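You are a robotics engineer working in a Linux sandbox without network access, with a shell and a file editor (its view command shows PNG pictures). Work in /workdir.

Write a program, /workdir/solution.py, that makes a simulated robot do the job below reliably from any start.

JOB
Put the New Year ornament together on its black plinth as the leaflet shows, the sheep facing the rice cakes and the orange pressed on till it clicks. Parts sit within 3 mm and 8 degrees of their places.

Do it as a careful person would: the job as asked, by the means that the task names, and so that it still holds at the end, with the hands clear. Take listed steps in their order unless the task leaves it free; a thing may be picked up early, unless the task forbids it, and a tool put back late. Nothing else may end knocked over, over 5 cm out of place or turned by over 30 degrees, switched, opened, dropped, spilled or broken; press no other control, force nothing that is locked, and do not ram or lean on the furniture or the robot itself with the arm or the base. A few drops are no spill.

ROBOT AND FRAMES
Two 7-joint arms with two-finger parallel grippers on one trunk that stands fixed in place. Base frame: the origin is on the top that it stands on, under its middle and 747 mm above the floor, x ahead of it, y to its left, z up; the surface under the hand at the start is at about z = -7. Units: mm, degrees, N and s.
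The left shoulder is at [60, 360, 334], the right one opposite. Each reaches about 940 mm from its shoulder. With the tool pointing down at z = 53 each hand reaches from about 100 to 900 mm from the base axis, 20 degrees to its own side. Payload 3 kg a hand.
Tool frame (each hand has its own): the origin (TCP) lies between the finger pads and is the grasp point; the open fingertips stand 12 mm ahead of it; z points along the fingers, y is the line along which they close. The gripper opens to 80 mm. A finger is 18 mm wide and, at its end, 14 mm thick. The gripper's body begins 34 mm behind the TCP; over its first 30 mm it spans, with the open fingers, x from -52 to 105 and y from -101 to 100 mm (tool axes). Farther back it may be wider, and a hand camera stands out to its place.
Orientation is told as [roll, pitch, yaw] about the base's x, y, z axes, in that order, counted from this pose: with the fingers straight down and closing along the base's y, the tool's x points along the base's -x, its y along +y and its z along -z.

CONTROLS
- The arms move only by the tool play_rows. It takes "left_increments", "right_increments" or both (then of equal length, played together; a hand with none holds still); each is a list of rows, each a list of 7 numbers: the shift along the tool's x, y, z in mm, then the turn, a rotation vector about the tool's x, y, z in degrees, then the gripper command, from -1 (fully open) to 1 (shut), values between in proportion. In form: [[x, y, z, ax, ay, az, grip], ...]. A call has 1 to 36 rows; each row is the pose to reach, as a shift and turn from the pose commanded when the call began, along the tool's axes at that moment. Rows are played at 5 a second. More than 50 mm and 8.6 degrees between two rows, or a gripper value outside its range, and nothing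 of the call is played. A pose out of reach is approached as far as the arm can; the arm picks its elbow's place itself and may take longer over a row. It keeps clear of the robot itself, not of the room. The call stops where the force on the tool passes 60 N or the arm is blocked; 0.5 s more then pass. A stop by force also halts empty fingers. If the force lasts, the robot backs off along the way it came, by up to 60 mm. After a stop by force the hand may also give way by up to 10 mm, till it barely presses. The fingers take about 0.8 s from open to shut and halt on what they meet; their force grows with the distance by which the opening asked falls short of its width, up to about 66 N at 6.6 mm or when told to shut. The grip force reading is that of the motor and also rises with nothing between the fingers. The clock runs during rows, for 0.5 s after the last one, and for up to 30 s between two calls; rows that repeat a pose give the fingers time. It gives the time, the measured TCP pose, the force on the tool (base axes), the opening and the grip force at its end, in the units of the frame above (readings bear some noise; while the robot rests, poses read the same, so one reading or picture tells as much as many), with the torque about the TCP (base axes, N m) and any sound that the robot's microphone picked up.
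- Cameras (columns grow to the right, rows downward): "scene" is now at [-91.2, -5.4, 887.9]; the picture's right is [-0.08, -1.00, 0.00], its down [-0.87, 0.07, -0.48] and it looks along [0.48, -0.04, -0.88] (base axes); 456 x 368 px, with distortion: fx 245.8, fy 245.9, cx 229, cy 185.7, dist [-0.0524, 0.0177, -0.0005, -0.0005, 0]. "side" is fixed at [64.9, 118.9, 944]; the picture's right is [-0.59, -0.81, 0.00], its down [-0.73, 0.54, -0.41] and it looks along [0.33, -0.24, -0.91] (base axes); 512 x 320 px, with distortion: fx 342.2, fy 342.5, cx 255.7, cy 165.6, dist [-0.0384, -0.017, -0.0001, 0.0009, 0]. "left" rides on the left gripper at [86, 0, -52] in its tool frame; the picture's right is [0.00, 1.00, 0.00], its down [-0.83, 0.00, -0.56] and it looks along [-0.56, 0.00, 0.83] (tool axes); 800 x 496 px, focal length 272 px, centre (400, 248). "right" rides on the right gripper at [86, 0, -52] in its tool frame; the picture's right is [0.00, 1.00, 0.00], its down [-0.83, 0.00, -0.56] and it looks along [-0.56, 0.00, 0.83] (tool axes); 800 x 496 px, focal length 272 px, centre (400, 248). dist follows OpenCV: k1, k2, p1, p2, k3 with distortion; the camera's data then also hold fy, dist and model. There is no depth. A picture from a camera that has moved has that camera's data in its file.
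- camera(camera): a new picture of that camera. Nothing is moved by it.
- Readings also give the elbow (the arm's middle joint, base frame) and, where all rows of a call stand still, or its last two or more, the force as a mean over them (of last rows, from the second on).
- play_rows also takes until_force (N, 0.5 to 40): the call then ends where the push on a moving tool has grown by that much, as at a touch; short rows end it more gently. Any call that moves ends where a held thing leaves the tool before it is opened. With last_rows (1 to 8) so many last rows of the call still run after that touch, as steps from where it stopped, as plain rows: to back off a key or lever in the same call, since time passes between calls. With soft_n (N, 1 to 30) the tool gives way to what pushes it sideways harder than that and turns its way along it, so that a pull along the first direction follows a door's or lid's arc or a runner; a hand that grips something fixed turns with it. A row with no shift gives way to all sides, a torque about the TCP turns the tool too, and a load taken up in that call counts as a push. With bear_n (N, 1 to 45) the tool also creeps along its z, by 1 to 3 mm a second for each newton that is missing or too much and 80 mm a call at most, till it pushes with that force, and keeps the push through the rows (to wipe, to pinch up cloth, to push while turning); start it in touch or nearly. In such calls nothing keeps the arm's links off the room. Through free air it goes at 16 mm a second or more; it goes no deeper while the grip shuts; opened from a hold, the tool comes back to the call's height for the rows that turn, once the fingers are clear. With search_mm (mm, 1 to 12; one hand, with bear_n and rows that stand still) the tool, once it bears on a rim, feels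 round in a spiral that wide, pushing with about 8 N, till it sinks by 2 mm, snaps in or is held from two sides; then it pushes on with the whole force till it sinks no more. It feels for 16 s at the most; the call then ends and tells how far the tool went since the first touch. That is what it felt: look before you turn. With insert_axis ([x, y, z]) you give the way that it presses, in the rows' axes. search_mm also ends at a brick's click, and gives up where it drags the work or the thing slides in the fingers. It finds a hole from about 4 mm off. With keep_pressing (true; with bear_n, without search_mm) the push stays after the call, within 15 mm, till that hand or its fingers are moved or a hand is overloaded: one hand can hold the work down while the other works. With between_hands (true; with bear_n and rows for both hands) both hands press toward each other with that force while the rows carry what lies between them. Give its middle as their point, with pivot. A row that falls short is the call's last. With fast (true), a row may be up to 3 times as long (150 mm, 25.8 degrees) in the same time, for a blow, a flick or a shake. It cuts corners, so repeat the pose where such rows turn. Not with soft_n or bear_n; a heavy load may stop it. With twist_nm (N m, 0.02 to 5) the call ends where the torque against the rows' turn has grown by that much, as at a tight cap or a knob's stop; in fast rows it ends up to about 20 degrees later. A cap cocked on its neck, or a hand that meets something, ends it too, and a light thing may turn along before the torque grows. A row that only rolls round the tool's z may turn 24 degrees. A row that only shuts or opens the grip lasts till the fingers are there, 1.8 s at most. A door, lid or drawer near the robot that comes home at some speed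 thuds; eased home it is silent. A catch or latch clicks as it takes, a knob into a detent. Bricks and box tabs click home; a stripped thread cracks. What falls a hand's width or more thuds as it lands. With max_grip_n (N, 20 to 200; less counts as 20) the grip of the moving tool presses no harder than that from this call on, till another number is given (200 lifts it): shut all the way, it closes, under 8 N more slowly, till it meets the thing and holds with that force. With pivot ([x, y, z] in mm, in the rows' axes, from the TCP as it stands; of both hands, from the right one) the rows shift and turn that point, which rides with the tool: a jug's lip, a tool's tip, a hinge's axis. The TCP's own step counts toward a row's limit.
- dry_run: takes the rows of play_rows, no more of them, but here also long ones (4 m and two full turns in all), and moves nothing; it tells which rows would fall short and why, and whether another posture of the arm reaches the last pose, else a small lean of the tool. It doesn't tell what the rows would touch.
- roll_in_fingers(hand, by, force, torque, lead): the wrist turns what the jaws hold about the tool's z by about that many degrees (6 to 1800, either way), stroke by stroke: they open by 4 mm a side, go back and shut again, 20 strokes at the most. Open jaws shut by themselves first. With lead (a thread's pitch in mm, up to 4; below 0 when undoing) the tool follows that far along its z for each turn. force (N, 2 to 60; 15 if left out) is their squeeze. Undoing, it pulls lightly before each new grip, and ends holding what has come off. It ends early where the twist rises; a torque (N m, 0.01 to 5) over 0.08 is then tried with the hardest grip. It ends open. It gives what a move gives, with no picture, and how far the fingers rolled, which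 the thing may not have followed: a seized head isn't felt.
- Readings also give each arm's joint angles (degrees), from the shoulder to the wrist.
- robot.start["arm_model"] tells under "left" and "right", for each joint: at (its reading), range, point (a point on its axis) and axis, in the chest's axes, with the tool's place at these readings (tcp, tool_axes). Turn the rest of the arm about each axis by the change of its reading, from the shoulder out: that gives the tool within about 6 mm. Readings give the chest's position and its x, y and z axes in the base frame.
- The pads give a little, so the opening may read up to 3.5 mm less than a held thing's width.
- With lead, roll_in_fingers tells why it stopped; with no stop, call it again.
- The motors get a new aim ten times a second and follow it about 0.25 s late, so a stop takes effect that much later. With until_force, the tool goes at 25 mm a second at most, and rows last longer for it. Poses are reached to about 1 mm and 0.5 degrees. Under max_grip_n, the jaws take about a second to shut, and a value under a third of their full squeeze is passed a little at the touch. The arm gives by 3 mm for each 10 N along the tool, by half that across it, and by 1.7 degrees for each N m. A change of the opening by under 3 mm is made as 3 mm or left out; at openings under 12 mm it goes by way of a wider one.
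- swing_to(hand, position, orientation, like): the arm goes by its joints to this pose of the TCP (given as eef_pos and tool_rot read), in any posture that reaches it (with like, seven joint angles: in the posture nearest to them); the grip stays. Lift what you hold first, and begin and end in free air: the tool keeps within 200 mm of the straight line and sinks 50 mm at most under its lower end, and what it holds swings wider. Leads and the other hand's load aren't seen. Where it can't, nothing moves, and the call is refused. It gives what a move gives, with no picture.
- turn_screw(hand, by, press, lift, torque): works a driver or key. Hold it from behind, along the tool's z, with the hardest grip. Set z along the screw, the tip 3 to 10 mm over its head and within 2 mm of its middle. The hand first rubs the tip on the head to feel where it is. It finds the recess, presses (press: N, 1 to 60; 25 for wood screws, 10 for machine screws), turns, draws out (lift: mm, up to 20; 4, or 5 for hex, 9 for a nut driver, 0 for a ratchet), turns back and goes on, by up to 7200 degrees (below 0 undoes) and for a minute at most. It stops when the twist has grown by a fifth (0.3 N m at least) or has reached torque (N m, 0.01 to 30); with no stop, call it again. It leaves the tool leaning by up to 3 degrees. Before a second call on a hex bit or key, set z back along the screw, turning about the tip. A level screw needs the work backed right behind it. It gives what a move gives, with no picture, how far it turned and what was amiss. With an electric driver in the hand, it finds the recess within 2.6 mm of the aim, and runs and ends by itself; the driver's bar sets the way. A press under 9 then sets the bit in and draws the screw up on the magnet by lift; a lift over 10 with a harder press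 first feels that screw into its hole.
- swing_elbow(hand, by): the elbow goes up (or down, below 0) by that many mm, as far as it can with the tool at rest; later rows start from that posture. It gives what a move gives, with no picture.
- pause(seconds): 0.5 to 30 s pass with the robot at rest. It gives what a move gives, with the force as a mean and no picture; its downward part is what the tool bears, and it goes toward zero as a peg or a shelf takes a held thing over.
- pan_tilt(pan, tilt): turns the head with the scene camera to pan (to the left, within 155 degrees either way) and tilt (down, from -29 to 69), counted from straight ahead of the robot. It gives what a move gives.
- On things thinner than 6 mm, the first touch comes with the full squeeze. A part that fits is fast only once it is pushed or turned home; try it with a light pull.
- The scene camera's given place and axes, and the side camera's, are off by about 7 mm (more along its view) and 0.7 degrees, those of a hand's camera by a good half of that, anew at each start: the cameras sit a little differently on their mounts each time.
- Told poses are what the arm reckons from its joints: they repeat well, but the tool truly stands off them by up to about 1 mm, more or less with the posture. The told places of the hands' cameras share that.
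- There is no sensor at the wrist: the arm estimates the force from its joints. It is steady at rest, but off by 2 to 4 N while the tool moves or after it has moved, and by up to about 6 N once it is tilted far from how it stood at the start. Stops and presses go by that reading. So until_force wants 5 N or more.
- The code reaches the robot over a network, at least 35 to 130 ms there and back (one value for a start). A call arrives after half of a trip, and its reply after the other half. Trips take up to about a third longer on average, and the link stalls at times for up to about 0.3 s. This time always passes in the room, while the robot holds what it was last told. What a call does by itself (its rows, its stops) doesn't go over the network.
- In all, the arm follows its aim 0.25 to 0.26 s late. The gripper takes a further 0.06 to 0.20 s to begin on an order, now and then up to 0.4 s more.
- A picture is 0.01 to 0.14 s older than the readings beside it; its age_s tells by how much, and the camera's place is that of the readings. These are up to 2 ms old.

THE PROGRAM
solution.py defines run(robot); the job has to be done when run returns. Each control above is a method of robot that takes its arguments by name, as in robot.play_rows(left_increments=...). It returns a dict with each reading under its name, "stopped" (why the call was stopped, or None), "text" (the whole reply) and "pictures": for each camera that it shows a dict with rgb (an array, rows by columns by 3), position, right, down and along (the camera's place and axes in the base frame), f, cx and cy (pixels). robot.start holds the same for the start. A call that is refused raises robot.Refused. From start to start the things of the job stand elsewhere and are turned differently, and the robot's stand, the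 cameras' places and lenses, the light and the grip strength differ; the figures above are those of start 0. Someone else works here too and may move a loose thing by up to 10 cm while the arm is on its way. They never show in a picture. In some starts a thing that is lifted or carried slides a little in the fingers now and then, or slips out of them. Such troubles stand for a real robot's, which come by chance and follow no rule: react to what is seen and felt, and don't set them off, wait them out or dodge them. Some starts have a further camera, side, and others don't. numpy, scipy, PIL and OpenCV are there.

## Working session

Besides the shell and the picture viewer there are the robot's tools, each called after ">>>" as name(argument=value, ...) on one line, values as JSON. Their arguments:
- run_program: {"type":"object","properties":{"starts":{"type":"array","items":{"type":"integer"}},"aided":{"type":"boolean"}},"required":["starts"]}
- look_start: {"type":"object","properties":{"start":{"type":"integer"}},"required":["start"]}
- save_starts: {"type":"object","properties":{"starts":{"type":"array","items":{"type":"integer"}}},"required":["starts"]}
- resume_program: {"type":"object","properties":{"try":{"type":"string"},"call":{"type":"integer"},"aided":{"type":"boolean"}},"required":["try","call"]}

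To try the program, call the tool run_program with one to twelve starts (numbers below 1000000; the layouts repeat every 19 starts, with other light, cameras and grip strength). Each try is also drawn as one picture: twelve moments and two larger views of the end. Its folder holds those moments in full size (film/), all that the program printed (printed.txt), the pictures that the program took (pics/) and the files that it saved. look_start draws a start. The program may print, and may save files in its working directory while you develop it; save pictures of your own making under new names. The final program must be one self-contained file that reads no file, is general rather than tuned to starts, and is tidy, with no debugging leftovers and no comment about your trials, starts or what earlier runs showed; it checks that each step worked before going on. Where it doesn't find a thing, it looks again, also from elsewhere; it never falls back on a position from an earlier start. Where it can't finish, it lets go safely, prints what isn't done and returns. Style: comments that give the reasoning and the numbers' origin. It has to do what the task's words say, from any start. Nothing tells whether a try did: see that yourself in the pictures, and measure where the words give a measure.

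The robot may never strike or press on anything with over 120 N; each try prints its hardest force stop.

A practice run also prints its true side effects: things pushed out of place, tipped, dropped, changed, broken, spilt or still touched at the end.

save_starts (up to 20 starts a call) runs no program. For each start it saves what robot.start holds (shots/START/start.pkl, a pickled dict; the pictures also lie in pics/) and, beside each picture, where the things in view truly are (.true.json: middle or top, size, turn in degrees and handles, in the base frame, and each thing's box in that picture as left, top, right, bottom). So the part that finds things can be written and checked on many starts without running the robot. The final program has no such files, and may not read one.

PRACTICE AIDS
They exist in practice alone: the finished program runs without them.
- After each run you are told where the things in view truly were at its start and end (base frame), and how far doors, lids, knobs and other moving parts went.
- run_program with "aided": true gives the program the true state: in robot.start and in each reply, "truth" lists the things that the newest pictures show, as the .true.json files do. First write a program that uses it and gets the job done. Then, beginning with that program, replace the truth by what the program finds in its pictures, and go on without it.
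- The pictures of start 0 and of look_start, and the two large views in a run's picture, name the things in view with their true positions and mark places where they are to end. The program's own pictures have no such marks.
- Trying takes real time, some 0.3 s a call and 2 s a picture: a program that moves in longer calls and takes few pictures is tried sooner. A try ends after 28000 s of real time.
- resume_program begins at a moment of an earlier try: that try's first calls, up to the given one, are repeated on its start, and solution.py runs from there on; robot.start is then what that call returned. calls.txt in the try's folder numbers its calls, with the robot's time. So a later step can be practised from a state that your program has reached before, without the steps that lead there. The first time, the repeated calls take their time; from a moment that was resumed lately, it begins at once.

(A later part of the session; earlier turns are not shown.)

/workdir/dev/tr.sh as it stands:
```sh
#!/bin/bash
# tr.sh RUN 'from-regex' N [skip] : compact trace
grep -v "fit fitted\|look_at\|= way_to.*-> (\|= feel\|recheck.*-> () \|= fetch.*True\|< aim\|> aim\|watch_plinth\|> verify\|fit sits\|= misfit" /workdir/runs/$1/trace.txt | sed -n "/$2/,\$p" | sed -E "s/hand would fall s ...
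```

```bash
cd /workdir; for s in 1 0 12 16; do echo == $s; grep -A14 "FORCED" runs/036_start$s/trace.txt | grep "FORCED\|play\|watch_plinth" | sed -E "s/ +/ /g" | cut -c1-190; done
```

```text
== 1
 78 87 FORCED SLIDE [ 22. -38.11 0. ]
 83 88 = watch_plinth view18 small cake -> 0.64 plinth[216.3 79.5 -2.2 0. 0. 108.2]
 84 88 play r 2 [-0. -0. -0. -0. -0. 0. -0.4] {} | pos [227.5, 82.8, 137.3] F [-0.2, 1.1, 0.2] gap 55.0 0.0 | 
 85 88 play r 17 [-0.8 0.1 49.4 -0.3 -0.5 -0. -0.4] {'until_force': 8.0} | pos [227.5, 83.4, 87.8] F [-1.3, 1.4, 0.9] gap 55.0 0.0 | 
 86 88 play r 2 [ 0. -0. 0. -0. 0. -0. 1.] {'max_grip_n': 20} | pos [227.5, 83.3, 87.8] F [-0.4, 2.2, 0.7] gap 7.8 29.7 | 
 87 88 play r 2 [-0. 0. 0. -0. 0. -0. 1.] {'max_grip_n': 200} | pos [227.5, 83.3, 87.8] F [-0.3, 2.5, 0.6] gap 7.8 30.1 | 
 88 88 play r 22 [43.1 -9. -0.4 -0. 0. -0. 1. ] {'until_force': 15} | pos [249.2, 46.3, 87.8] F [-3.8, 2.7, 0.2] gap 7.8 30.3 | 
 89 88 play r 2 [0. 0. 0. 0. 0. 0. 0.5] {} | pos [250.4, 45.4, 87.5] F [-1.3, 1.7, -0.4] gap 18.7 0.1 | 
 91 89 = watch_plinth view19 small cake -> 0.62 plinth[238.1 42.6 -2.3 0. 0. 106.5]
 419 179 FORCED SLIDE [-33.71 28.28 0. ]
 426 180 = watch_plinth view98 small cake -> 0.66 plinth[238.9 42. -2.2 0. 0. 106.4]
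 427 180 play r 2 [ 0. 0. 0. 0. -0. 0. -0.4] {} | pos [249.7, 45.2, 137.2] F [0.7, -0.2, 0.1] gap 55.8 0.1 | 
 428 180 play r 17 [-0.5 0.2 49.3 -0.1 0.1 0.2 -0.4] {'until_force': 8.0} | pos [249.9, 45.8, 88.2] F [-0.5, -0.3, 1.0] gap 55.8 0.0 | 
 429 180 play r 2 [ 0. -0. 0. -0. -0. 0. 1.] {'max_grip_n': 20} | pos [249.9, 45.8, 88.2] F [-0.5, -0.2, 1.1] gap 42.5 18.0 | 
 430 180 play r 2 [ 0. -0. 0. -0. -0. 0. 1.] {'max_grip_n': 200} | pos [249.9, 45.8, 88.2] F [-0.5, -0.3, 1.0] gap 42.1 35.9 | 
 431 180 play r 23 [32.9 29.2 0.2 0. -0. 0. 1. ] {'until_force': 15} | pos [216.6, 73.9, 88.4] F [2.7, -2.0, -0.7] gap 42.1 35.9 | 
 432 180 play r 2 [ 0. 0. 0. -0. -0. 0. -0.3] {} | pos [216.2, 74.3, 88.6] F [0.2, 0.2, -0.6] gap 53.0 0.0 | 
 434 180 = watch_plinth view99 small cake -> 0.61 plinth[205.8 69.2 -2.4 0. 0. 110. ]
== 0
 81 64 FORCED SLIDE [-7.64 43.33 0. ]
 92 65 = watch_plinth view19 small cake -> 0.76 plinth[352.2 -97.1 -7.5 0. 0. 7.5]
 93 65 play l 2 [ 0. 0. 0. -0. 0. 0. -0.3] {} | pos [353.3, -108.8, 128.6] F [3.1, 0.3, 1.5] gap 53.0 0.1 | 
 94 65 play l 17 [-0.5 0.5 49.4 -0.1 -0. -0.1 -0.3] {'until_force': 8.0} | pos [353.8, -108.6, 79.3] F [2.2, 0.4, 2.8] gap 53.0 0.2 | 
 95 65 play l 2 [ 0. 0. 0. -0. 0. 0. 1.] {'max_grip_n': 20} | pos [353.8, -108.5, 79.1] F [2.1, 0.8, 2.6] gap 7.4 56.0 | 
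 96 65 play l 2 [ 0. -0. 0. 0. 0. 0. 1.] {'max_grip_n': 200} | pos [353.8, -108.5, 79.1] F [2.1, 0.7, 2.8] gap 7.4 55.5 | 
 97 65 play l 22 [ 2. 44. 0. 0. 0. 0. 1.] {'until_force': 15} | pos [346.0, -65.6, 79.1] F [3.5, -3.0, -0.2] gap 7.4 55.4 | 
 98 65 play l 2 [-0. 0. -0. 0. -0. 0. 0.5] {} | pos [346.0, -65.4, 79.0] F [3.5, -0.3, -0.1] gap 18.6 0.0 | 
 100 65 = watch_plinth view20 small cake -> 0.73 plinth[344.3 -54.2 -7.3 0. 0. 7.4]
 381 118 FORCED SLIDE [ 7.64 -43.33 0. ]
 387 118 = watch_plinth view88 small cake -> 0.73 plinth[343.8 -55.3 -7.2 0. 0. 7.2]
 388 118 play l 2 [-0. 0. 0. 0. 0. -0. -0.3] {} | pos [345.8, -66.6, 128.7] F [3.0, 0.2, 1.2] gap 53.6 0.0 | 
 389 118 play l 17 [-0.1 -0.9 49.2 0.3 -0.1 -0.1 -0.3] {'until_force': 8.0} | pos [344.9, -66.9, 79.5] F [2.7, 0.3, 1.0] gap 53.6 0.1 | 
 390 118 play l 2 [-0. 0. 0. -0. 0. 0. 1.] {'max_grip_n': 20} | pos [344.9, -66.9, 79.3] F [2.4, 0.3, 1.4] gap 40.6 17.8 | 
 391 118 play l 2 [-0. 0. 0. -0. 0. 0. 1.] {'max_grip_n': 200} | pos [345.0, -66.9, 79.3] F [2.4, 0.3, 1.2] gap 40.3 62.7 | 
 392 118 play l 22 [-41.9 13.5 0.2 0. 0. -0. 1. ] {'until_force': 15} | pos [353.0, -109.6, 79.0] F [0.9, 6.3, 2.1] gap 40.3 62.9 | 
 393 118 play l 2 [-0. -0. 0. -0. 0. 0. -0.3] {} | pos [352.9, -110.1, 79.2] F [1.4, 2.6, 0.7] gap 51.1 0.2 | 
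 395 119 = watch_plinth view89 small cake -> 0.76 plinth[351.4 -97.9 -7.3 0. 0. 6.5]
== 12
 83 66 FORCED SLIDE [ 33.71 -28.28 0. ]
 89 67 = watch_plinth view19 small cake -> 0.70 plinth[ 260.5 -5.8 -5.9 -0. -0. -127.3]
 90 67 play r 2 [ 0. 0. 0. -0. 0. -0. -0.4] {} | pos [251.7, 1.3, 133.2] F [-0.2, -0.5, 0.6] gap 54.9 0.1 | 
 91 67 play r 17 [-0.1 -0.2 50.3 -0.2 0.3 0. -0.4] {'until_force': 8.0} | pos [251.8, 1.1, 82.9] F [1.2, -0.7, 1.5] gap 54.9 0.0 | 
 92 67 play r 2 [ 0. 0. -0. -0. 0. -0. 1.] {'max_grip_n': 20} | pos [251.8, 1.5, 82.6] F [-0.3, -1.0, 0.9] gap 7.8 19.7 | 
 93 67 play r 2 [ 0. 0. 0. -0. 0. -0. 1.] {'max_grip_n': 200} | pos [251.8, 1.5, 82.6] F [-0.4, -0.9, 0.6] gap 7.8 19.4 | 
 94 67 play r 23 [-2. 44. -0. -0. 0. -0. 1.] {'until_force': 15} | pos [283.9, -26.0, 82.4] F [-6.5, 1.1, 0.1] gap 7.8 66.7 | 
 95 67 play r 2 [ 0. 0. 0. -0. -0. -0. 0.5] {} | pos [283.9, -26.0, 82.4] F [-1.1, -0.1, -0.6] gap 18.9 0.2 | 
 97 67 = watch_plinth view20 small cake -> 0.66 plinth[ 292.8 -33.5 -6.1 -0. -0. -126.9]
 458 213 FORCED SLIDE [-33.71 28.28 0. ]
 470 214 = watch_plinth view97 small cake -> 0.69 plinth[ 292.9 -33. -6.4 -0. -0. -126.8]
 471 214 play l 2 [-0. 0. 0. 0. 0. 0. -0.4] {} | pos [283.7, -26.3, 132.4] F [-0.8, -0.6, 1.1] gap 54.9 0.0 | 
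 472 214 play l 17 [-0.2 -0. 50. -0. 0.1 -0.6 -0.4] {'until_force': 8.0} | pos [283.7, -26.5, 82.4] F [1.2, 0.4, 1.3] gap 54.9 0.0 | 
 473 214 play l 2 [ 0. 0. 0. -0. 0. -0. 1.] {'max_grip_n': 20} | pos [283.7, -26.3, 82.4] F [1.3, -0.4, 2.2] gap 42.2 15.1 | 
 474 214 play l 2 [ 0. 0. 0. 0. -0. -0. 1.] {'max_grip_n': 200} | pos [283.7, -26.4, 82.3] F [1.4, -0.4, 2.2] gap 41.5 62.5 | 
 475 214 play l 23 [-43.1 9. 0.1 -0. -0. -0. 1. ] {'until_force': 15} | pos [251.5, 0.2, 82.9] F [4.6, -3.9, 0.1] gap 41.5 62.7 | 
 476 214 play l 2 [ 0. 0. 0. 0. 0. -0. -0.3] {} | pos [251.5, 0.2, 82.8] F [0.7, 0.7, -0.2] gap 52.4 0.0 | 
 478 214 = watch_plinth view98 small cake -> 0.69 plinth[ 260.9 -6.9 -6.1 -0. -0. -128.1]
== 16
 81 100 FORCED SLIDE [-41.35 -15.05 0. ]
 86 101 = watch_plinth view18 small cake -> 0.58 plinth[284.9 115. -7.2 0. 0. 16.9]
 87 101 play r 2 [ 0. 0. 0. -0. 0. 0. -0.3] {} | pos [288.5, 104.6, 128.4] F [-0.4, -1.4, -0.4] gap 53.0 0.0 | 
 88 101 play r 17 [ 0.7 -0. 49.7 -0.2 0.3 0.3 -0.3] {'until_force': 8.0} | pos [288.2, 104.0, 79.2] F [0.8, -1.0, 0.7] gap 53.0 0.0 | 
 89 101 play r 2 [-0. 0. 0. -0. -0. 0. 1.] {'max_grip_n': 20} | pos [288.3, 104.1, 78.8] F [0.6, -1.6, 1.0] gap 7.4 50.8 | 
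 90 101 play r 2 [-0. 0. 0. -0. 0. -0. 1.] {'max_grip_n': 200} | pos [288.3, 104.1, 78.8] F [0.5, -1.7, 0.6] gap 7.4 51.2 | 
 91 101 play r 23 [43.9 -2.4 -0.1 0. 0. -0. 1. ] {'until_force': 15} | pos [246.9, 88.2, 78.6] F [2.7, 0.7, 2.6] gap 7.4 51.3 | 
 92 101 play r 2 [0. 0. 0. 0. 0. 0. 0.5] {} | pos [246.5, 89.1, 78.5] F [1.6, -0.7, 2.7] gap 18.4 0.0 | 
 94 101 = watch_plinth view19 small cake -> 0.58 plinth[243.4 99.4 -7.1 0. 0. 17.1]
 389 148 FORCED SLIDE [41.35 15.05 0. ]
```

```bash
cd /workdir && W=170 dev/tr.sh 036_start16 '> do sheep' 110 | grep -v "= find\|= way_to"
```

```text
 389 148 > do sheep
 389 148 FORCED SLIDE [41.35 15.05 0 ]
 389 148 > slide_plinth [41.3 15 0 ]
 402 148 = recheck (view88) -> (sheep[ 255.5 -116.2 -0.7 0.1 0.3 -55.1]) 
 402 148 ! slide_plinth the sheep has been moved
 402 148 > look_round
 424 176 > take sheep[ 255.1 -116.1 -0.6 0.1 -0.2 -56.2] Pick(left [ 67 -30 0 137 0 73 11.] grip[ 3.7 0 28.2 0 0 15 0 ] w20.4)
 428 176 settle sheep (view93) 0.58 [ 0.5 -1.2 -0.07 0 0.03 0.05]
 430 176 settle sheep (view93, view94) 0.55 [ 0.48 -1.16 0.13 -0.02 0.05 -0.04]
 432 176 play l 9 [-0.1 -0.6 25.3 -0.1 0 0 0.2] uf8.0 | pos [256.6, -120.0, 27.7] F [0.2, 0.5, 1.1] gap 32.8 0.0 | 
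 433 176 play l 2 [ 0 0 0 0 0 0 1.] {'max_grip_n': 20} | pos [256.1, -120.0, 27.4] F [-0.3, -1.0, 0.8] gap 20.2 17.5 | 
 434 176 play l 2 [ 0 0 0 0 0 0 1.] {'max_grip_n': 200} | pos [256.1, -120.0, 27.4] F [-0.3, -1.1, 0.9] gap 19.6 57.7 | 
 436 177 = watch_held left view95 -> 0.50 [ 3.68 0.02 27.89 0.14 0.17 15.22 0 ]
 436 177 > insert left sheep
 439 177 play l 11 [121.1 168.7 35.6 7.5 9.6 -73 1 ] {} | pos [286.9, -31.1, 159.1] F [0.1, -0.8, 0.3] gap 0.0 45.7 | the held thing left the tool; the commanded p ['hear
 440 177 play l 2 [0 0 0 0 0 0 0.3] {} | pos [286.9, -31.2, 159.1] F [-0.1, -0.7, 0.3] gap 30.0 0.1 | 
 440 177 ! bring the sheep slipped out of the fingers
 440 177 ! insert the sheep slipped out of the fingers
 440 177 > look_round
 450 181 = fetch sheep[278.4 -93.9 8.3 67.8 -62 -63.3] ((0, [ 322.3 83.7 11.8 -163.5 0 0 0 ]), (1.80, [ 322.1 84.1 13.2 -163.5 -164.9 -48.9 0 ]), (2.10, [ 322.2 84.1 13.7
 450 187 = fetch sheep[278.4 -93.9 8.3 67.8 -62 -63.3] () -> False 
 454 198 > take sheep[278.4 -93.9 8.3 67.8 -62 -63.3] Pick(left [ 70 -30 0 137 0 73 78.] grip[ -3.2 4.8 26.5 90 -75 0 0 ] w38.8)
 458 199 settle sheep (view100) 0.61 [-0.87 -0.22 1.23 0.74 1.34 -2.52]
 460 199 settle sheep (view100, view101) 0.62 [-0.82 0.05 1.11 2.21 1.15 -2.73]
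 462 199 play l 9 [-0.5 -0.2 25.3 0.1 -0.2 0.3 -0.3] uf8.0 | pos [250.8, -93.9, 13.7] F [0.2, -0.8, 1.8] gap 50.8 0.0 | 
 463 199 play l 2 [ 0 0 0 0 0 0 1.] {'max_grip_n': 20} | pos [250.8, -93.9, 13.7] F [0.1, -0.6, 1.7] gap 38.8 16.5 | 
 464 199 play l 2 [ 0 0 0 0 0 0 1.] {'max_grip_n': 200} | pos [250.8, -93.9, 13.7] F [0.2, -1.0, 1.9] gap 38.4 58.0 | 
 466 199 = watch_held left view102 -> 0.49 [ -3.31 4.37 26.38 89.68 -75.75 0.22 0 ]
 466 199 > put_down left [ 322.3 83.7 11.8 -163.5 0 0 0 ] ((0.26, [ 234.6 -138.4 10 -128.4 -55.1 -76.4 0 ]), (0.28, [181.5 -96.8 9.6 -68.4 38.6 -85.9 0 ]), (0.44, [350.9 
 471 200 = watch_held left view103 -> 0.36 [ -3.32 6.14 26.84 89.12 -70.98 0.53 0 ]
 472 200 = bring left ((0.26, [ 234.6 -138.4 10 -128.4 -55.1 -76.4 0 ]), (0.28, [181.5 -96.8 9.6 -68.4 38.6 -85.9 0 ]), (0.44, [350.9 273.6 9.8 -8.4 93.7 -9.5 0 ])) -> [1
 473 201 = watch_held left view104 -> 0.40 [ -3.17 5.76 27.17 89.07 -70.41 0.55 0 ]
 474 201 play l 5 [ 4.2 0.8 17.6 -0.3 -5.1 0.5 1 ] uf8.0 | pos [207.5, -88.6, 40.6] F [-2.2, 0.5, -1.0] gap 38.2 56.8 | 
 474 201 > lower left [181.5 -96.8 9.6 -68.4 38.6 -85.9 0 ] 16.78
 478 201 play l 10 [ 4.9 0.8 18.7 0.1 0 0.1 1 ] uf8.0 | pos [206.9, -88.6, 16.2] F [-1.1, -1.1, -2.3] gap 38.2 56.8 | 
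 478 201 < lower -> True 
 479 201 play l 2 [ 0 0 0 0 0 0 -0.2] {} | pos [206.9, -88.6, 16.2] F [-1.2, -1.2, -1.6] gap 49.2 0.1 | 
 481 201 > look_round
 492 205 = fetch sheep[182.7 -97.3 9.6 54.4 88.3 85.4] ((0, [ 322.3 83.7 11.8 -163.5 0 0 0 ]), (1.80, [ 322.1 84.1 13.2 -163.5 -164.9 -48.9 0 ]), (2.10, [ 322.2 84.1 13.7
 492 209 = fetch sheep[182.7 -97.3 9.6 54.4 88.3 85.4] () -> False 
 492 213 = fetch sheep[182.7 -97.3 9.6 54.4 88.3 85.4] () -> False 
 496 214 > take sheep[182.7 -97.3 9.6 54.4 88.3 85.4] Pick(left [ 72 -30 0 137 0 73 -83.] grip[ -3.2 5 25.2 90 -90 0 0 ] w38.8)
 500 214 settle sheep (view110) 0.56 [ 0.27 -1.17 0.2 -2.78 0.68 0.25]
 502 214 settle sheep (view110, view111) 0.54 [ 0.26 -1.09 0.09 -2.64 0.78 0.21]
 504 214 play l 9 [-0.6 0.2 25.2 -0.3 -0.1 0.4 -0.3] uf8.0 | pos [206.0, -89.1, 14.1] F [-0.6, -0.6, 1.3] gap 51.0 0.0 | 
 505 214 play l 2 [ 0 0 0 0 0 0 1.] {'max_grip_n': 20} | pos [206.1, -89.1, 14.0] F [-0.6, -0.5, 1.3] gap 39.2 17.1 | 
 506 214 play l 2 [ 0 0 0 0 0 0 1.] {'max_grip_n': 200} | pos [206.1, -89.1, 14.0] F [-0.5, -0.3, 1.5] gap 38.6 56.8 | 
 508 215 = watch_held left view112 -> 0.39 [ -3.41 4.42 24.93 89.38 -90.15 0.6 0 ]
 508 215 > put_down left [ 322.3 83.7 11.8 -163.5 0 0 0 ] [35]
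 512 215 = watch_held left view113 -> 0.40 [ -3.16 4.35 25.05 88.72 -90.3 0.37 0 ]
 513 215 = bring left [35] -> [ 183.2 -82.9 9.7 -106.7 -28.5 -84.6 0 ] 
 514 216 = watch_held left view114 -> 0.36 [ -3.38 4.4 24.95 89.03 -90.19 0.33 0 ]
 515 216 play l 5 [ 0.1 -0.5 18.3 0 0 0.2 1 ] uf8.0 | pos [206.1, -94.1, 36.9] F [1.0, 0.2, 0.2] gap 38.4 56.8 | 
 515 216 > lower left [ 183.2 -82.9 9.7 -106.7 -28.5 -84.6 0 ] 16.78
 519 216 play l 10 [ 0.7 -1.3 19.7 -0.1 0 0.2 1 ] uf8.0 | pos [206.8, -94.0, 14.5] F [-0.4, -0.6, 2.6] gap 38.4 56.7 | 
 519 216 < lower -> True 
 520 216 play l 2 [0 0 0 0 0 0 -0.2] {} | pos [205.8, -94.4, 13.2] F [-1.5, -0.1, 0.4] gap 49.6 0.0 | 
 522 216 > look_round
 533 220 = fetch sheep[184.1 -83.6 8 74.7 53.1 55.7] ((0, [ 322.3 83.7 11.8 -163.5 0 0 0 ]), (1.80, [ 322.1 84.1 13.2 -163.5 -164.9 -48.9 0 ]), (2.10, [ 322.2 84.1 13.7 -
 533 227 = fetch sheep[184.1 -83.6 8 74.7 53.1 55.7] () -> False 
 537 237 > take sheep[184.1 -83.6 8 74.7 53.1 55.7] Pick(left [ 73 -30 0 137 0 73 -127.] grip[ -3.2 3 25.2 90 -90 0 0 ] w38.8)
 541 237 settle sheep (view120) 0.60 [-0.56 0.15 -0.48 0.69 0.62 -1.49]
 543 238 settle sheep (view120, view121) 0.55 [-0.34 0.24 -0.52 0.7 0.4 -1.09]
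 545 238 play l 9 [-0.2 0 25.4 0.3 0 -0.2 -0.3] uf8.0 | pos [206.5, -94.9, 12.4] F [0.2, 1.3, -0.4] gap 50.4 0.1 | 
 546 238 play l 2 [0 0 0 0 0 0 1.] {'max_grip_n': 20} | pos [206.3, -94.6, 12.3] F [-0.2, -0.7, 1.0] gap 39.2 16.3 | 
 547 238 play l 2 [ 0 0 0 0 0 0 1.] {'max_grip_n': 200} | pos [206.3, -94.5, 12.3] F [-0.1, -0.5, 1.1] gap 38.8 58.4 | 
 549 238 = watch_held left view122 -> 0.38 [ -3.27 2.78 25.32 89.64 -90.26 0.23 0 ]
 549 238 > put_down left [ 322.3 83.7 11.8 -163.5 0 0 0 ] ((0.14, [ 266.3 -61.8 9.6 -152.7 -82.9 -42.3 0 ]), (0.26, [ 229.4 -147.8 9.5 -92.7 -4.8 -92.9 0 ]), (0.26, [ 253
 553 239 = watch_held left view123 -> 0.41 [ -3.38 2.75 25.42 89.78 -90.27 0.21 0 ]
 554 239 = bring left ((0.14, [ 266.3 -61.8 9.6 -152.7 -82.9 -42.3 0 ]), (0.26, [ 229.4 -147.8 9.5 -92.7 -4.8 -92.9 0 ]), (0.26, [ 253.7 -170.2 9.5 27.3 82.9 42.3 0 ]), (
 555 240 = watch_held left view124 -> 0.41 [ -3.5 2.95 25.38 89.69 -90.32 0.28 0 ]
 556 240 play l 5 [-1.3 0.2 19.5 0.3 0.1 0.1 1 ] uf8.0 | pos [254.0, -153.0, 36.7] F [0.1, 0.5, 0.0] gap 38.8 58.9 | 
 556 240 > lower left [ 229.4 -147.8 9.5 -92.7 -4.8 -92.9 0 ] 16.78
 560 240 play l 11 [-0.8 0.2 20.9 0.4 0.2 -0.3 1 ] uf8.0 | pos [254.7, -153.1, 13.0] F [1.1, 0.3, 3.6] gap 38.8 58.4 | 
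 560 240 < lower -> True 
 561 240 play l 2 [ 0 0 0 0 0 0 -0.2] {} | pos [254.5, -153.2, 12.0] F [-1.3, -0.9, 1.7] gap 49.8 0.1 | 
 563 240 > look_round
 574 243 = fetch sheep[ 229.9 -148.8 9.6 70.8 69.1 64.7] ((0, [ 322.3 83.7 11.8 -163.5 0 0 0 ]), (1.80, [ 322.1 84.1 13.2 -163.5 -164.9 -48.9 0 ]), (2.10, [ 322.2 84.1 13
 574 247 = fetch sheep[ 229.9 -148.8 9.6 70.8 69.1 64.7] () -> False 
 574 250 = fetch sheep[ 229.9 -148.8 9.6 70.8 69.1 64.7] () -> False 
 578 251 > take sheep[ 229.9 -148.8 9.6 70.8 69.1 64.7] Pick(left [ 45 -30 30 137 0 73 -199.] grip[ 4.2 5 14.9 0 -90 0 0 ] w29.8)
 582 251 settle sheep (view130) 0.55 [ 0.48 -0.45 -0.87 -0.93 -1.38 -0.66]
 584 251 settle sheep (view130, view131) 0.58 [ 0.47 -0.39 -0.88 -1.44 -1.37 0.48]
 586 251 play l 9 [ 0.6 0.4 25.9 -0.2 0.2 0 0 ] uf8.0 | pos [244.1, -145.5, 14.0] F [-0.7, 0.0, 0.6] gap 41.8 0.1 | 
 587 251 play l 2 [ 0 0 0 0 0 0 1.] {'max_grip_n': 20} | pos [244.1, -145.4, 14.0] F [-0.8, -0.1, 0.6] gap 30.4 17.3 | 
 588 251 play l 2 [0 0 0 0 0 0 1.] {'max_grip_n': 200} | pos [244.1, -145.4, 14.0] F [-0.8, -0.3, 0.6] gap 30.0 57.2 | 
 590 252 = watch_held left view132 -> 0.51 [ 3.85 5 14.92 -0.56 -90.01 0.51 0 ]
 590 252 > put_down left [ 322.3 83.7 11.8 -163.5 0 0 0 ] [35]
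 594 252 = watch_held left view133 -> 0.33 [ 3.57 4.98 14.77 -0.15 -90.12 0.6 0 ]
 595 252 = bring left [35] -> [ 191.5 -109.1 10.2 -14.8 84.5 -25.3 0 ] 
 596 253 = watch_held left view134 -> 0.34 [ 3.81 4.84 14.92 0.56 -90.05 0.11 0 ]
 597 253 play l 5 [-0.3 0.1 19.1 -0.2 -0.3 -0.7 1 ] uf8.0 | pos [192.3, -93.8, 37.8] F [-1.0, 0.3, -0.9] gap 30.0 57.8 | 
 597 253 > lower left [ 191.5 -109.1 10.2 -14.8 84.5 -25.3 0 ] 16.78
 601 253 play l 11 [-1.2 -0.7 20.2 -0.4 -0.1 -0.1 1 ] uf8.0 | pos [192.5, -93.7, 14.4] F [-1.4, -0.5, -0.1] gap 30.0 57.5 | TOUCH 
 601 253 < lower -> True 
 602 253 play l 2 [ 0 0 0 0 0 0 -0.] {} | pos [192.5, -93.7, 14.3] F [-1.4, -0.4, 0.1] gap 41.0 0.1 | 
 604 253 > look_round
 615 257 = fetch sheep[ 193.4 -109.4 10.7 17.1 124.1 113.3] ((0, [ 322.3 83.7 11.8 -163.5 0 0 0 ]), (1.80, [ 322.1 84.1 13.2 -163.5 -164.9 -48.9 0 ]), (2.10, [ 322.2 84.1
 615 260 = fetch sheep[ 193.4 -109.4 10.7 17.1 124.1 113.3] () -> False 
 615 264 = fetch sheep[ 193.4 -109.4 10.7 17.1 124.1 113.3] () -> False 
 619 268 > take sheep[ 193.4 -109.4 10.7 17.1 124.1 113.3] Pick(left [ 71 -30 0 137 0 73 -35.] grip[ -3.2 5 25.2 90 -90 0 0 ] w38.8)
```

View /workdir/runs/036_start16/film.png

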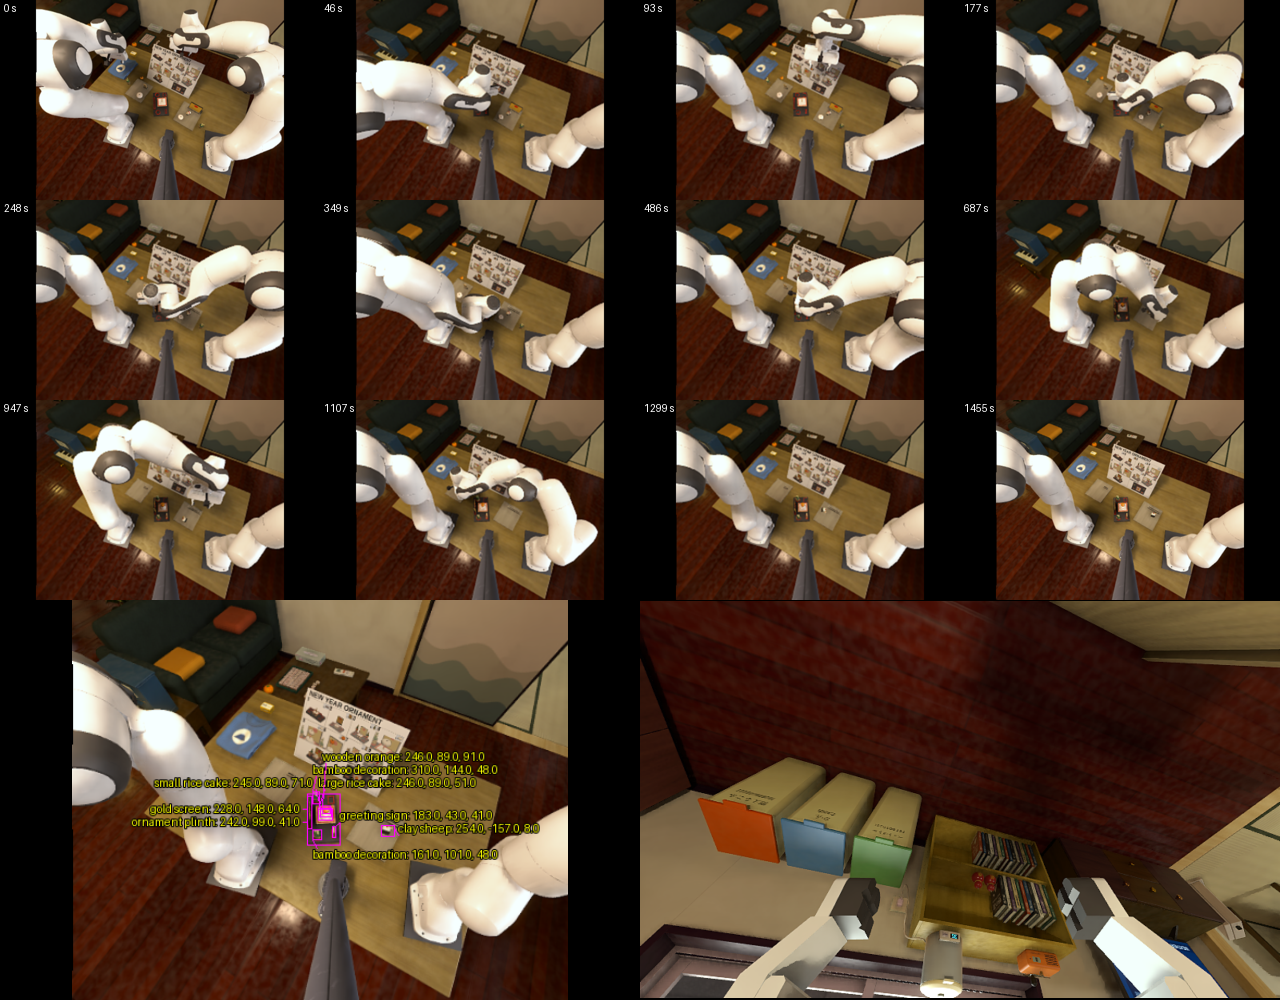

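```bash
cd /workdir && cat src/50_plan.py
```

```text
# ---------------------------------------------------------------- planning

HOVER = 70.0  # the hand looks at a part from this far back, and leaves it by as much
MOST_LEAN = 65.0

Grip = collections.namedtuple('Grip', 'pose width cost')  # pose: the tool in the part's frame
# A way to fetch a part: the posture to begin in, where the tool grips and how wide the jaws come there,
# the legs to over the part, and the rest of the way.
Pick = collections.namedtuple('Pick', 'arm joints grip tool opening legs rest')


@functools.lru_cache(None)
def grips(name, shape, scale):
    """The ways to hold a part: both pads meet it well, and the hand's body stays off it. The pads are soft,
    so a part that they meet far from their middles tips over between them, and a small slide loses it."""
    found = []
    for point, yaws, cost, *turn in PINCHES[name]:
        for yaw, lean, back in itertools.product(yaws, range(-135, 136, 15), (0, 3, 5, 7, 9, 11)):
            pose = backed(tool_pose(np.multiply(point, scale), yaw, *turn) @ frame(turn=(0, lean, 0)), back)
            points = carry(inv(pose), shape.cloud)
            x, y, z = points.T
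            passed, padded = y[(np.abs(x) < 10) & (z < 13)], points[(np.abs(x) < 9) & (-7 < z) & (z < 12)]
            if len(padded) and np.ptp(passed) - np.ptp(padded[:, 1]) < 0.8:
                ends = padded[:, 1].min(), padded[:, 1].max()
                off = max(norm(padded[np.abs(padded[:, 1] - end) < 0.6].mean(0)[::2] - (0, 2.5)) for end in ends)
                pose = pose @ frame((0, sum(ends) / 2, 0))
                if off < 7.5 and HAND.distance(carry(inv(pose), shape.cloud[z < -25])).min(initial=99) > 3:
                    found.append(Grip(pose, np.ptp(ends), cost + 0.025 * off ** 2 + 0.03 * back))
    return found


def edge_grips(scale):
    """The ways to hold a sign that lies on its back. Only the pads' corners get at its edges, 1.5 mm past their
    middles, but it is light enough for that."""
    found = []
    for height, yaws, width in (50, (90, 270), 28), (35, (90, 270), 28), (31.8, (0, 180), 63.6):
        for yaw, lean in itertools.product(yaws, range(-45, 46, 15)):
            pose = tool_pose((0, 0, height * scale), yaw, (90, 0, 0)) @ frame(turn=(0, lean, 0))
            found.append(Grip(frame((0, 1.5 - carry(pose, FINGER.corners)[:, 1].max(), 0)) @ pose, width * scale, 0))
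    return found


def lean_cost(tool):
    lean = np.degrees(np.arccos(max(-1, min(1, -tool[2, 2]))))
    return (lean / 40) ** 2 if lean < MOST_LEAN else np.inf


def stretch_cost(arm, tool):
    """An arm works best with its wrist some 480 mm from its shoulder. It hardly folds to under 290, and on its way
    down the wrist passes the shoulder's height."""
    wrist = tool[:3, 3] - 210 * tool[:3, 2] - arm.shoulder
    return ((norm(wrist) - 480) / 350) ** 2 + max(0, 310 - norm((*wrist[:2], max(wrist[2], 0)))) / 15


class Planner:
    """Finds grips and ways that keep clear of the scene as it is now, leaving out the part in question."""

    def __init__(self, scene, part=None, leeway=0.0):
        self.scene, self.things = scene, scene.others(part)
        self.leeway = leeway  # a plan that is under way may cut its margins by this much
        easel = [Thing('easel', scene.shapes['easel'], scene.leaflet.pose)] if scene.leaflet else []
        # The screen has play in its slot, and may lean either way.
        leaning = [t.at(t.pose @ frame(turn=(lean, 0, 0))) for t in self.things if t.name == 'screen' for lean in (-3, 3)]
        self.room = Room(scene.table, [carry(t.pose, t.shape.cloud) for t in self.things + easel + leaning])
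        self.top = max((carry(t.pose, t.shape.corners)[:, 2].max() - scene.table for t in self.things), default=0)

    def stance_cost(self, tool, gap, part, depth=0.0):
        """How bad it is to stand there round a part, to get away along the fingers or straight up out of a
        socket that deep, and to see the part or the socket's rim from there."""
        floor, body, fingers = part.bottom, np.inf, np.inf
        if fingertips(tool, gap) < floor + 1 - self.leeway:
            return np.inf
        for pose in [backed(tool, way) for way in (0, 12, 35, HOVER)] + [raised(tool, (depth + 30) * k) for k in (0.3, 0.6, 1)]:
            body, fingers = np.minimum((body, fingers), self.room.hand_clearance(pose, gap, floor))
            if body < 2 - self.leeway or fingers < 1.2 - self.leeway:
                return np.inf
        eye, target = carry(raised(tool, 15), CAMERA), part.pose[:3, 3] + depth * UP if depth else part.middle
        hidden = any(thing.cast(eye, (target - eye)[None])[0][0] < 0.8 for thing in self.things)
        return (max(0, 15 - body) / 9) ** 2 + (max(0, 7 - fingers) / 4) ** 2 + hidden

    def clear(self, poses, gap, held, margin):
        for pose in poses:
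            if min(self.room.hand_clearance(pose, gap)) < margin - self.leeway:
                return False
            if held and self.room.part_clearance(pose @ held.pose, held.shape) < min(margin, 15) - self.leeway:
                return False
        return True

    def reach(self, arm, joints, poses):
        """The joints at the end of a path, if the arm can follow it with its links clear."""
        track = arm.model.follow(joints, poses, 4 - 2 * self.leeway)
        if track is not None and all(self.room.arm_clearance(arm, q, pose) > 5 - 3 * self.leeway
                                     for q, pose in zip(track[::-2], poses[::-2])):
            return track[-1] if track else joints

    def route(self, arm, joints, start, goal, gap, held=None, lowest=0):
        """Up, across and down again: the three legs and the joints at their end, or None. Things may have been
        moved, so it crosses over the tallest of them. It may bow forward, as the arm can't fold tightly
        enough to pass close by its shoulder."""
        hang = max(12, goal[2, 3] - carry(goal @ held.pose, held.shape.corners)[:, 2].min()) if held else 12
        level = max(min(start[2, 3], goal[2, 3]), self.scene.table + max(lowest, self.top + hang + 12))
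        for extra, bow in itertools.product((0, 360, -360), (0, 70, 140)):
            if abs(wrap(unfold(goal)[3] - unfold(start)[3]) + extra) > 320 or bow > norm(goal[:2, 3] - start[:2, 3]) / 2:
                continue
            for height in np.arange(level, max(level, 400) + 1, 35):
                a, b = (raised(pose, max(0, height - pose[2, 3])) for pose in (start, goal))
                across = line(a, b, extra, 20, bow)
                ends = across[:2] + across[-2:] + line(b, goal, step=20)
                if self.clear(across[2:-2], gap, held, 22 - 4 * self.leeway) and self.clear(ends, gap, held, 2):
                    legs = [line(start, a), line(a, b, extra, bow=bow), line(b, goal)]
                    legs = [[] if np.allclose(leg[-1], begin) else leg for leg, begin in zip(legs, (start, a, b))]
                    end = self.reach(arm, joints, sum(legs, []))
                    if end is not None:
                        return legs, end
                    break

    def postures(self, arm, tool):
        """Postures high over the table from which the arm may come down to that pose."""
        x, y, _ = backed(tool, 150)[:3, 3] - arm.shoulder
        bearing = np.clip(np.degrees(np.arctan2(y, x)), -75, 75)
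        for elbow, turns in itertools.product((0, 30, -30), (0, 360, -360)):
            joints = arm.posture(bearing, unfold(tool)[3] + turns, elbow)
            roll = np.clip(joints[6], *arm.model.limits[:, 6] + (10, -10))
            if abs(roll - joints[6]) < 40:  # the other joints can make up for that much
                yield np.r_[joints[:6], roll]

    def placings(self, arm, part, grip, goals, depth):
        """The best few goals to which that arm can take a part in that grip, with their costs, best first."""
        def rated():
            rough = [(cost + lean_cost(goal @ grip.pose) + stretch_cost(arm, goal @ grip.pose), goal) for cost, goal in goals]
            for cost, goal in sorted((option for option in rough if option[0] < np.inf), key=lambda option: option[0]):
                cost += self.stance_cost(goal @ grip.pose, grip.width + RELEASE, part.at(goal), depth)
                if cost < np.inf:
                    yield cost, goal

        return sorted(itertools.islice(rated(), 16), key=lambda option: option[0])

    def carries(self, arm, joints, start, part, grip, options, depth):
        """Ways to get the part from start to those goals, best first: each goal, the legs to over it, and the
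        legs down to it and away."""
        def effort(option):
            return option[0] + abs(wrap(unfold(option[1] @ grip.pose)[3] - unfold(start)[3])) / 400

        for _, goal in sorted(options, key=effort)[:8]:
            tool = goal @ grip.pose
            over = raised(tool, depth + 25)
            way = self.route(arm, joints, start, over, grip.width, part.at(inv(grip.pose)))
            rest = [line(over, tool), line(tool, backed(tool, HOVER))]
            if way and self.reach(arm, way[1], sum(rest, [])) is not None:
                yield goal, way[0], rest

    def picks(self, arms, part, goals, depth, shunned=(), patience=200, askew=False):
        """Arms, postures and grips that take the part to one of the goals, best first. Candidates are rated by their
        leans at first, and fully only when they come to the top. With askew, the jaws may also come at the sheep
        off its square and turn it as they shut; that hold is good enough for moving it aside."""
        if not goals:
            return
        flat = part.name == 'sign' and part.pose[2, 1] < -0.7
        ways = edge_grips(self.scene.scale) if flat else grips(part.name, part.shape, self.scene.scale)
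        placings = functools.lru_cache(None)(lambda arm, k: self.placings(arm, part, ways[k], goals, depth))
        queue, count, poses = [], itertools.count(), [(0, pose) for pose in turned(part.name, part.pose, 6)]
        if askew and part.name == 'sheep':
            poses += [(abs(a), frame(part.middle) @ spin(a) @ frame(-part.middle) @ part.pose) for a in (-30, -15, 15, 30)]
        for (k, grip), arm in itertools.product(enumerate(ways), arms):
            tools = [(twist, pose @ grip.pose) for twist, pose in poses if not twist or grip.width < 30]
            tools = [(twist, tool) for twist, tool in tools if lean_cost(tool) < np.inf]
            least = tools and min(cost + lean_cost(goal @ grip.pose) + stretch_cost(arm, goal @ grip.pose) for cost, goal in goals)
            queue += [(grip.cost + twist / 6 + least + lean_cost(tool) + stretch_cost(arm, tool), next(count), least, 0,
                       (arm, k, tool, min(grip.width + twist / 3 + SPARE, OPEN))) for twist, tool in tools if least < np.inf]
        heapq.heapify(queue)
        failed = list(shunned) * 2
        while queue and len(failed) < 2 * len(shunned) + patience:
            cost, _, assumed, counted, candidate = heapq.heappop(queue)
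            arm, k, tool, opening = candidate
            # What is like a failed try comes later.
            cost += sum(other is arm and np.trace(pose[:3, :3].T @ tool[:3, :3]) > 2.5 for other, pose in failed[counted:])
            if assumed is not None:
                cost += self.stance_cost(tool, opening, part)
                cost += placings(arm, k)[0][0] - assumed if cost < np.inf and placings(arm, k) else np.inf
            if cost == np.inf:
                continue
            if queue and cost > queue[0][0]:
                heapq.heappush(queue, (cost, next(count), None, len(failed), candidate))
                continue
            failed.append((arm, tool))
            hover, lifted = backed(tool, HOVER), self.scene.lifted(tool, part)
            down_and_up = [line(hover, tool), line(tool, lifted)]
            for joints in self.postures(arm, tool):
                way = self.route(arm, joints, arm.model.forward(joints)[0], hover, opening)
                end = self.reach(arm, way[1], sum(down_and_up, [])) if way else None
                onward = end is not None and next(self.carries(arm, end, lifted, part, ways[k], placings(arm, k), depth), None)
                if onward:
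                    yield Pick(arm, joints, ways[k], tool, opening, way[0], down_and_up + onward[1] + onward[2])
                    break

    def spots(self, part):
        """The most open places to set a part down, with their costs: flat ones on the trays, and on the table
        between the job's own things, where nothing foreign lies."""
        scene, reach = self.scene, 0.8 * part.shape.radius + 8
        known = [carry(t.pose, t.shape.corners)[:, :2] for t in self.things]
        hull = ConvexHull(np.vstack(known + [carry(scene.leaflet.pose, [(-150, -98, 0), (150, -98, 0)])[:, :2]])).equations
        spots = np.mgrid[200:620:12, -500:500:12].reshape(2, -1).T
        heights = self.room.points[:, 2] - scene.table
        rims, standing = (cKDTree(self.room.points[heights > least, :2]).query(spots)[0] for least in (FLOOR + 2, 26))
        costs = (np.maximum(130 - standing, 0) / 80) ** 2 + (norm(spots - (420, 0), axis=1) / 450) ** 2
        costs[(rims < reach) | ((spots @ hull[:, :2].T + hull[:, 2]).max(1) > -reach)] = np.inf
        for _ in range(6):
            if costs.min() < np.inf:
                yield costs.min(), spots[costs.argmin()]
                costs[norm(spots - spots[costs.argmin()], axis=1) < 70] = np.inf

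    def stations(self, part, turns):
        """Goals for setting a part down for a while, in any of these attitudes."""
        return [(cost, self.scene.grounded(part.at(frame((*(spot - part.at(turn).middle[:2]), 0)) @ turn)).pose)
                for cost, spot in self.spots(part) for turn in turns]

    def waypoints(self, part, seat):
        """Lists of goals that bring a part nearer to how it is to stand at its seat, the most helpful first."""
        scene, yaws = self.scene, [spin(heading(seat) + a) for a in range(0, 360, 60)]
        now = part.pose.copy()
        now[:3, 3] = 0
        if part.name in RACKS:  # these can't stand by themselves
            yield [(0, scene.racked(tray).pose @ spin(a)) for tray in scene.trays if tray.name == part.name + ' tray' for a in (0, 180)]
        else:
            for rest in (frame(turn=turn) for turn in RESTS[part.name]):
                if rest[2, 2] > min(now[2, 2] + 0.2, 0.99):
                    yield self.stations(part, [yaw @ rest for yaw in yaws])
        if now[2, 2] < 0.9:
            yield self.stations(part, [yaw @ now for yaw in yaws])

    def detours(self, arms, part, step):
        """For a part that no grip takes straight to its seat: what to move first, and to which goals. Best are those
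        from which the seat can be reached, or else a nearer waypoint. If the part is boxed in, a neighbour has to go."""
        scene, nearer, doubtful = self.scene, [], []

        def leading(goals, targets, depth):
            return [(cost, goal) for cost, goal in goals if any(self.picks(arms, part.at(goal), targets, depth, patience=4))]

        for goals in self.waypoints(part, scene.seat(step)):
            goals = [(cost, goal) for cost, goal in goals if max(apart(goal, part.pose)) > 30]
            if any(self.picks(arms, part, goals, RACK_DEPTH, patience=100, askew=True)):
                yield part, leading(goals, scene.goals(step), step.depth * scene.scale)
                doubtful.append((goals, nearer))
            nearer = nearer + goals
        for goals, targets in doubtful:
            yield part, leading(goals, targets, RACK_DEPTH)
            yield part, goals
        for other in sorted(scene.loose, key=lambda other: norm(other.middle - part.middle))[1:4]:
            if norm(other.middle - part.middle) < 150:
                yield other, [(cost, goal) for cost, goal in next(Planner(scene, other).waypoints(other, other.pose))
                              if norm(other.at(goal).middle - part.middle) > 150]


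def plinth_shift(scene, arms, part, step):
    """A shift of the plinth that lets a hand get at a step's seat, nearest to the middle between the arms first. It is
    zero if there is no need or none helps, and under the 5 cm by which things may end out of place."""
    start, around = scene.plinth.pose, [*scene.trays, *scene.loose, scene.leaflet]
    shifts = sorted((carry(spin(a), (44, 0, 0)) for a in range(0, 360, 20)), key=lambda shift: norm(start[:2, 3] + shift[:2] - (330, 0)))
    for shift in [np.zeros(3)] + shifts[:9]:
        scene.move_plinth(frame(shift) @ start)
        planner = Planner(scene, part)
        picks = (planner.picks(arms, part.at(goal), [(0, goal)], step.depth, patience=20) for _, goal in scene.goals(step)[:4])
        helps = (not shift.any() or min(map(scene.plinth.distance, around)) > 10) and any(map(any, picks))
        scene.move_plinth(start)
        if helps:
            return shift
    return np.zeros(3)
```

```bash
cd /workdir && W=150 dev/tr.sh 036_start16 '> do sheep' 400 110 | grep "> take\|= bring\|!\|> insert\|search_table\|60\b.*force\|> slide" | cut -c1-150; grep -n "passed\|60 N\|limit" runs/036_start16/trace.txt | sed -E "s/ +/ /g" | cut -c1-250
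```

```text
 619 268 > take sheep[ 193.4 -109.4 10.7 17.1 124.1 113.3] Pick(left [ 71 -30 0 137 0 73 -35.] grip[ -3.2 5 25.2 90 -90 0 0 ] w38.8)
 636 270 = bring left [35] -> [268.9 -98.8 12.1 0.8 84.8 0.7 0 ] 
 664 285 > take sheep[ 270 -97.5 9.2 -1.5 -127.4 -126.6] Pick(right [ 53 -30 0 137 0 73 -36.] grip[ -3.2 5 25.2 -90 -90 0 0 ] w38.8)
 681 286 = bring right [35] -> [358.1 273 9.7 15.2 86.1 24.9 0 ] 
 701 301 > take sheep[ 359.8 273.7 10.5 21.4 -121.9 -117.6] Pick(right [ 43 -30 30 137 0 73 -199.] grip[ -3.2 5 25.2 90 -90 0 0 ] w38.8)
 719 303 = bring right [35] -> [ 192.4 -74.5 10.7 -143.5 -73.2 -47.9 0 ] 
 747 322 > take sheep[190.1 -73.6 8.6 88 24.2 27 ] Pick(left [ 73 -30 0 137 0 73 16.] grip[ -3.2 5 25.2 -90 -90 0 0 ] w38.8)
 764 323 = bring left [35] -> [ 235.9 -137.2 9.9 -132.7 -58.8 -68 0 ] 
 787 339 > take sheep[ 236.4 -136 10.1 86.6 37.2 38.3] Pick(left [ 70 -30 0 137 0 73 -152.] grip[ -3.2 5 25.2 90 -90 0 0 ] w38.8)
 804 342 = bring left [35] -> [ 273.7 -61 10.8 -177 -87.9 -7.1 0 ] 
 831 358 > take sheep[275.3 -60.4 9.8 89.3 -0.9 4.6] Pick(right [ 54 -30 0 137 0 73 51.] grip[ 4.2 11 14.9 0 -90 0 0 ] w29.8)
 848 360 = bring right [35] -> [ 254.1 -73.2 10.5 -104.7 -17.6 -89 0 ] 
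 875 374 > take sheep[253.3 -73.8 9.6 72.8 63.8 60 ] Pick(left [ 64 -30 0 137 0 73 -36.] grip[ 4.2 5 14.9 180 -90 0 0 ] w29.8)
 892 377 = bring left [35] -> [ 228.9 -151 10.3 -81 10.5 -88.5 0 ] 
 915 394 > take sheep[ 229.6 -152.8 9.8 67.2 75.1 74.5] Pick(left [ 69 -30 0 137 0 73 76.] grip[ -3.2 5 25.2 -90 -90 0 0 ] w38.8)
 927 395 ! take the sheep slipped out of the fingers
 927 395 ! fetch the sheep slipped out of the fingers
 927 395 ! do the sheep could not be put in its place
232: 215 125 play l 6 [-3.2 0.1 11.1 -0.3 -0. -0.1 1. ] {'until_force': 8.0} | pos [162.7, 97.1, 65.1] F [0.0, 1.2, 2.6] gap 16.4 60.4 | the force on the tool passed its limit at 60 
```

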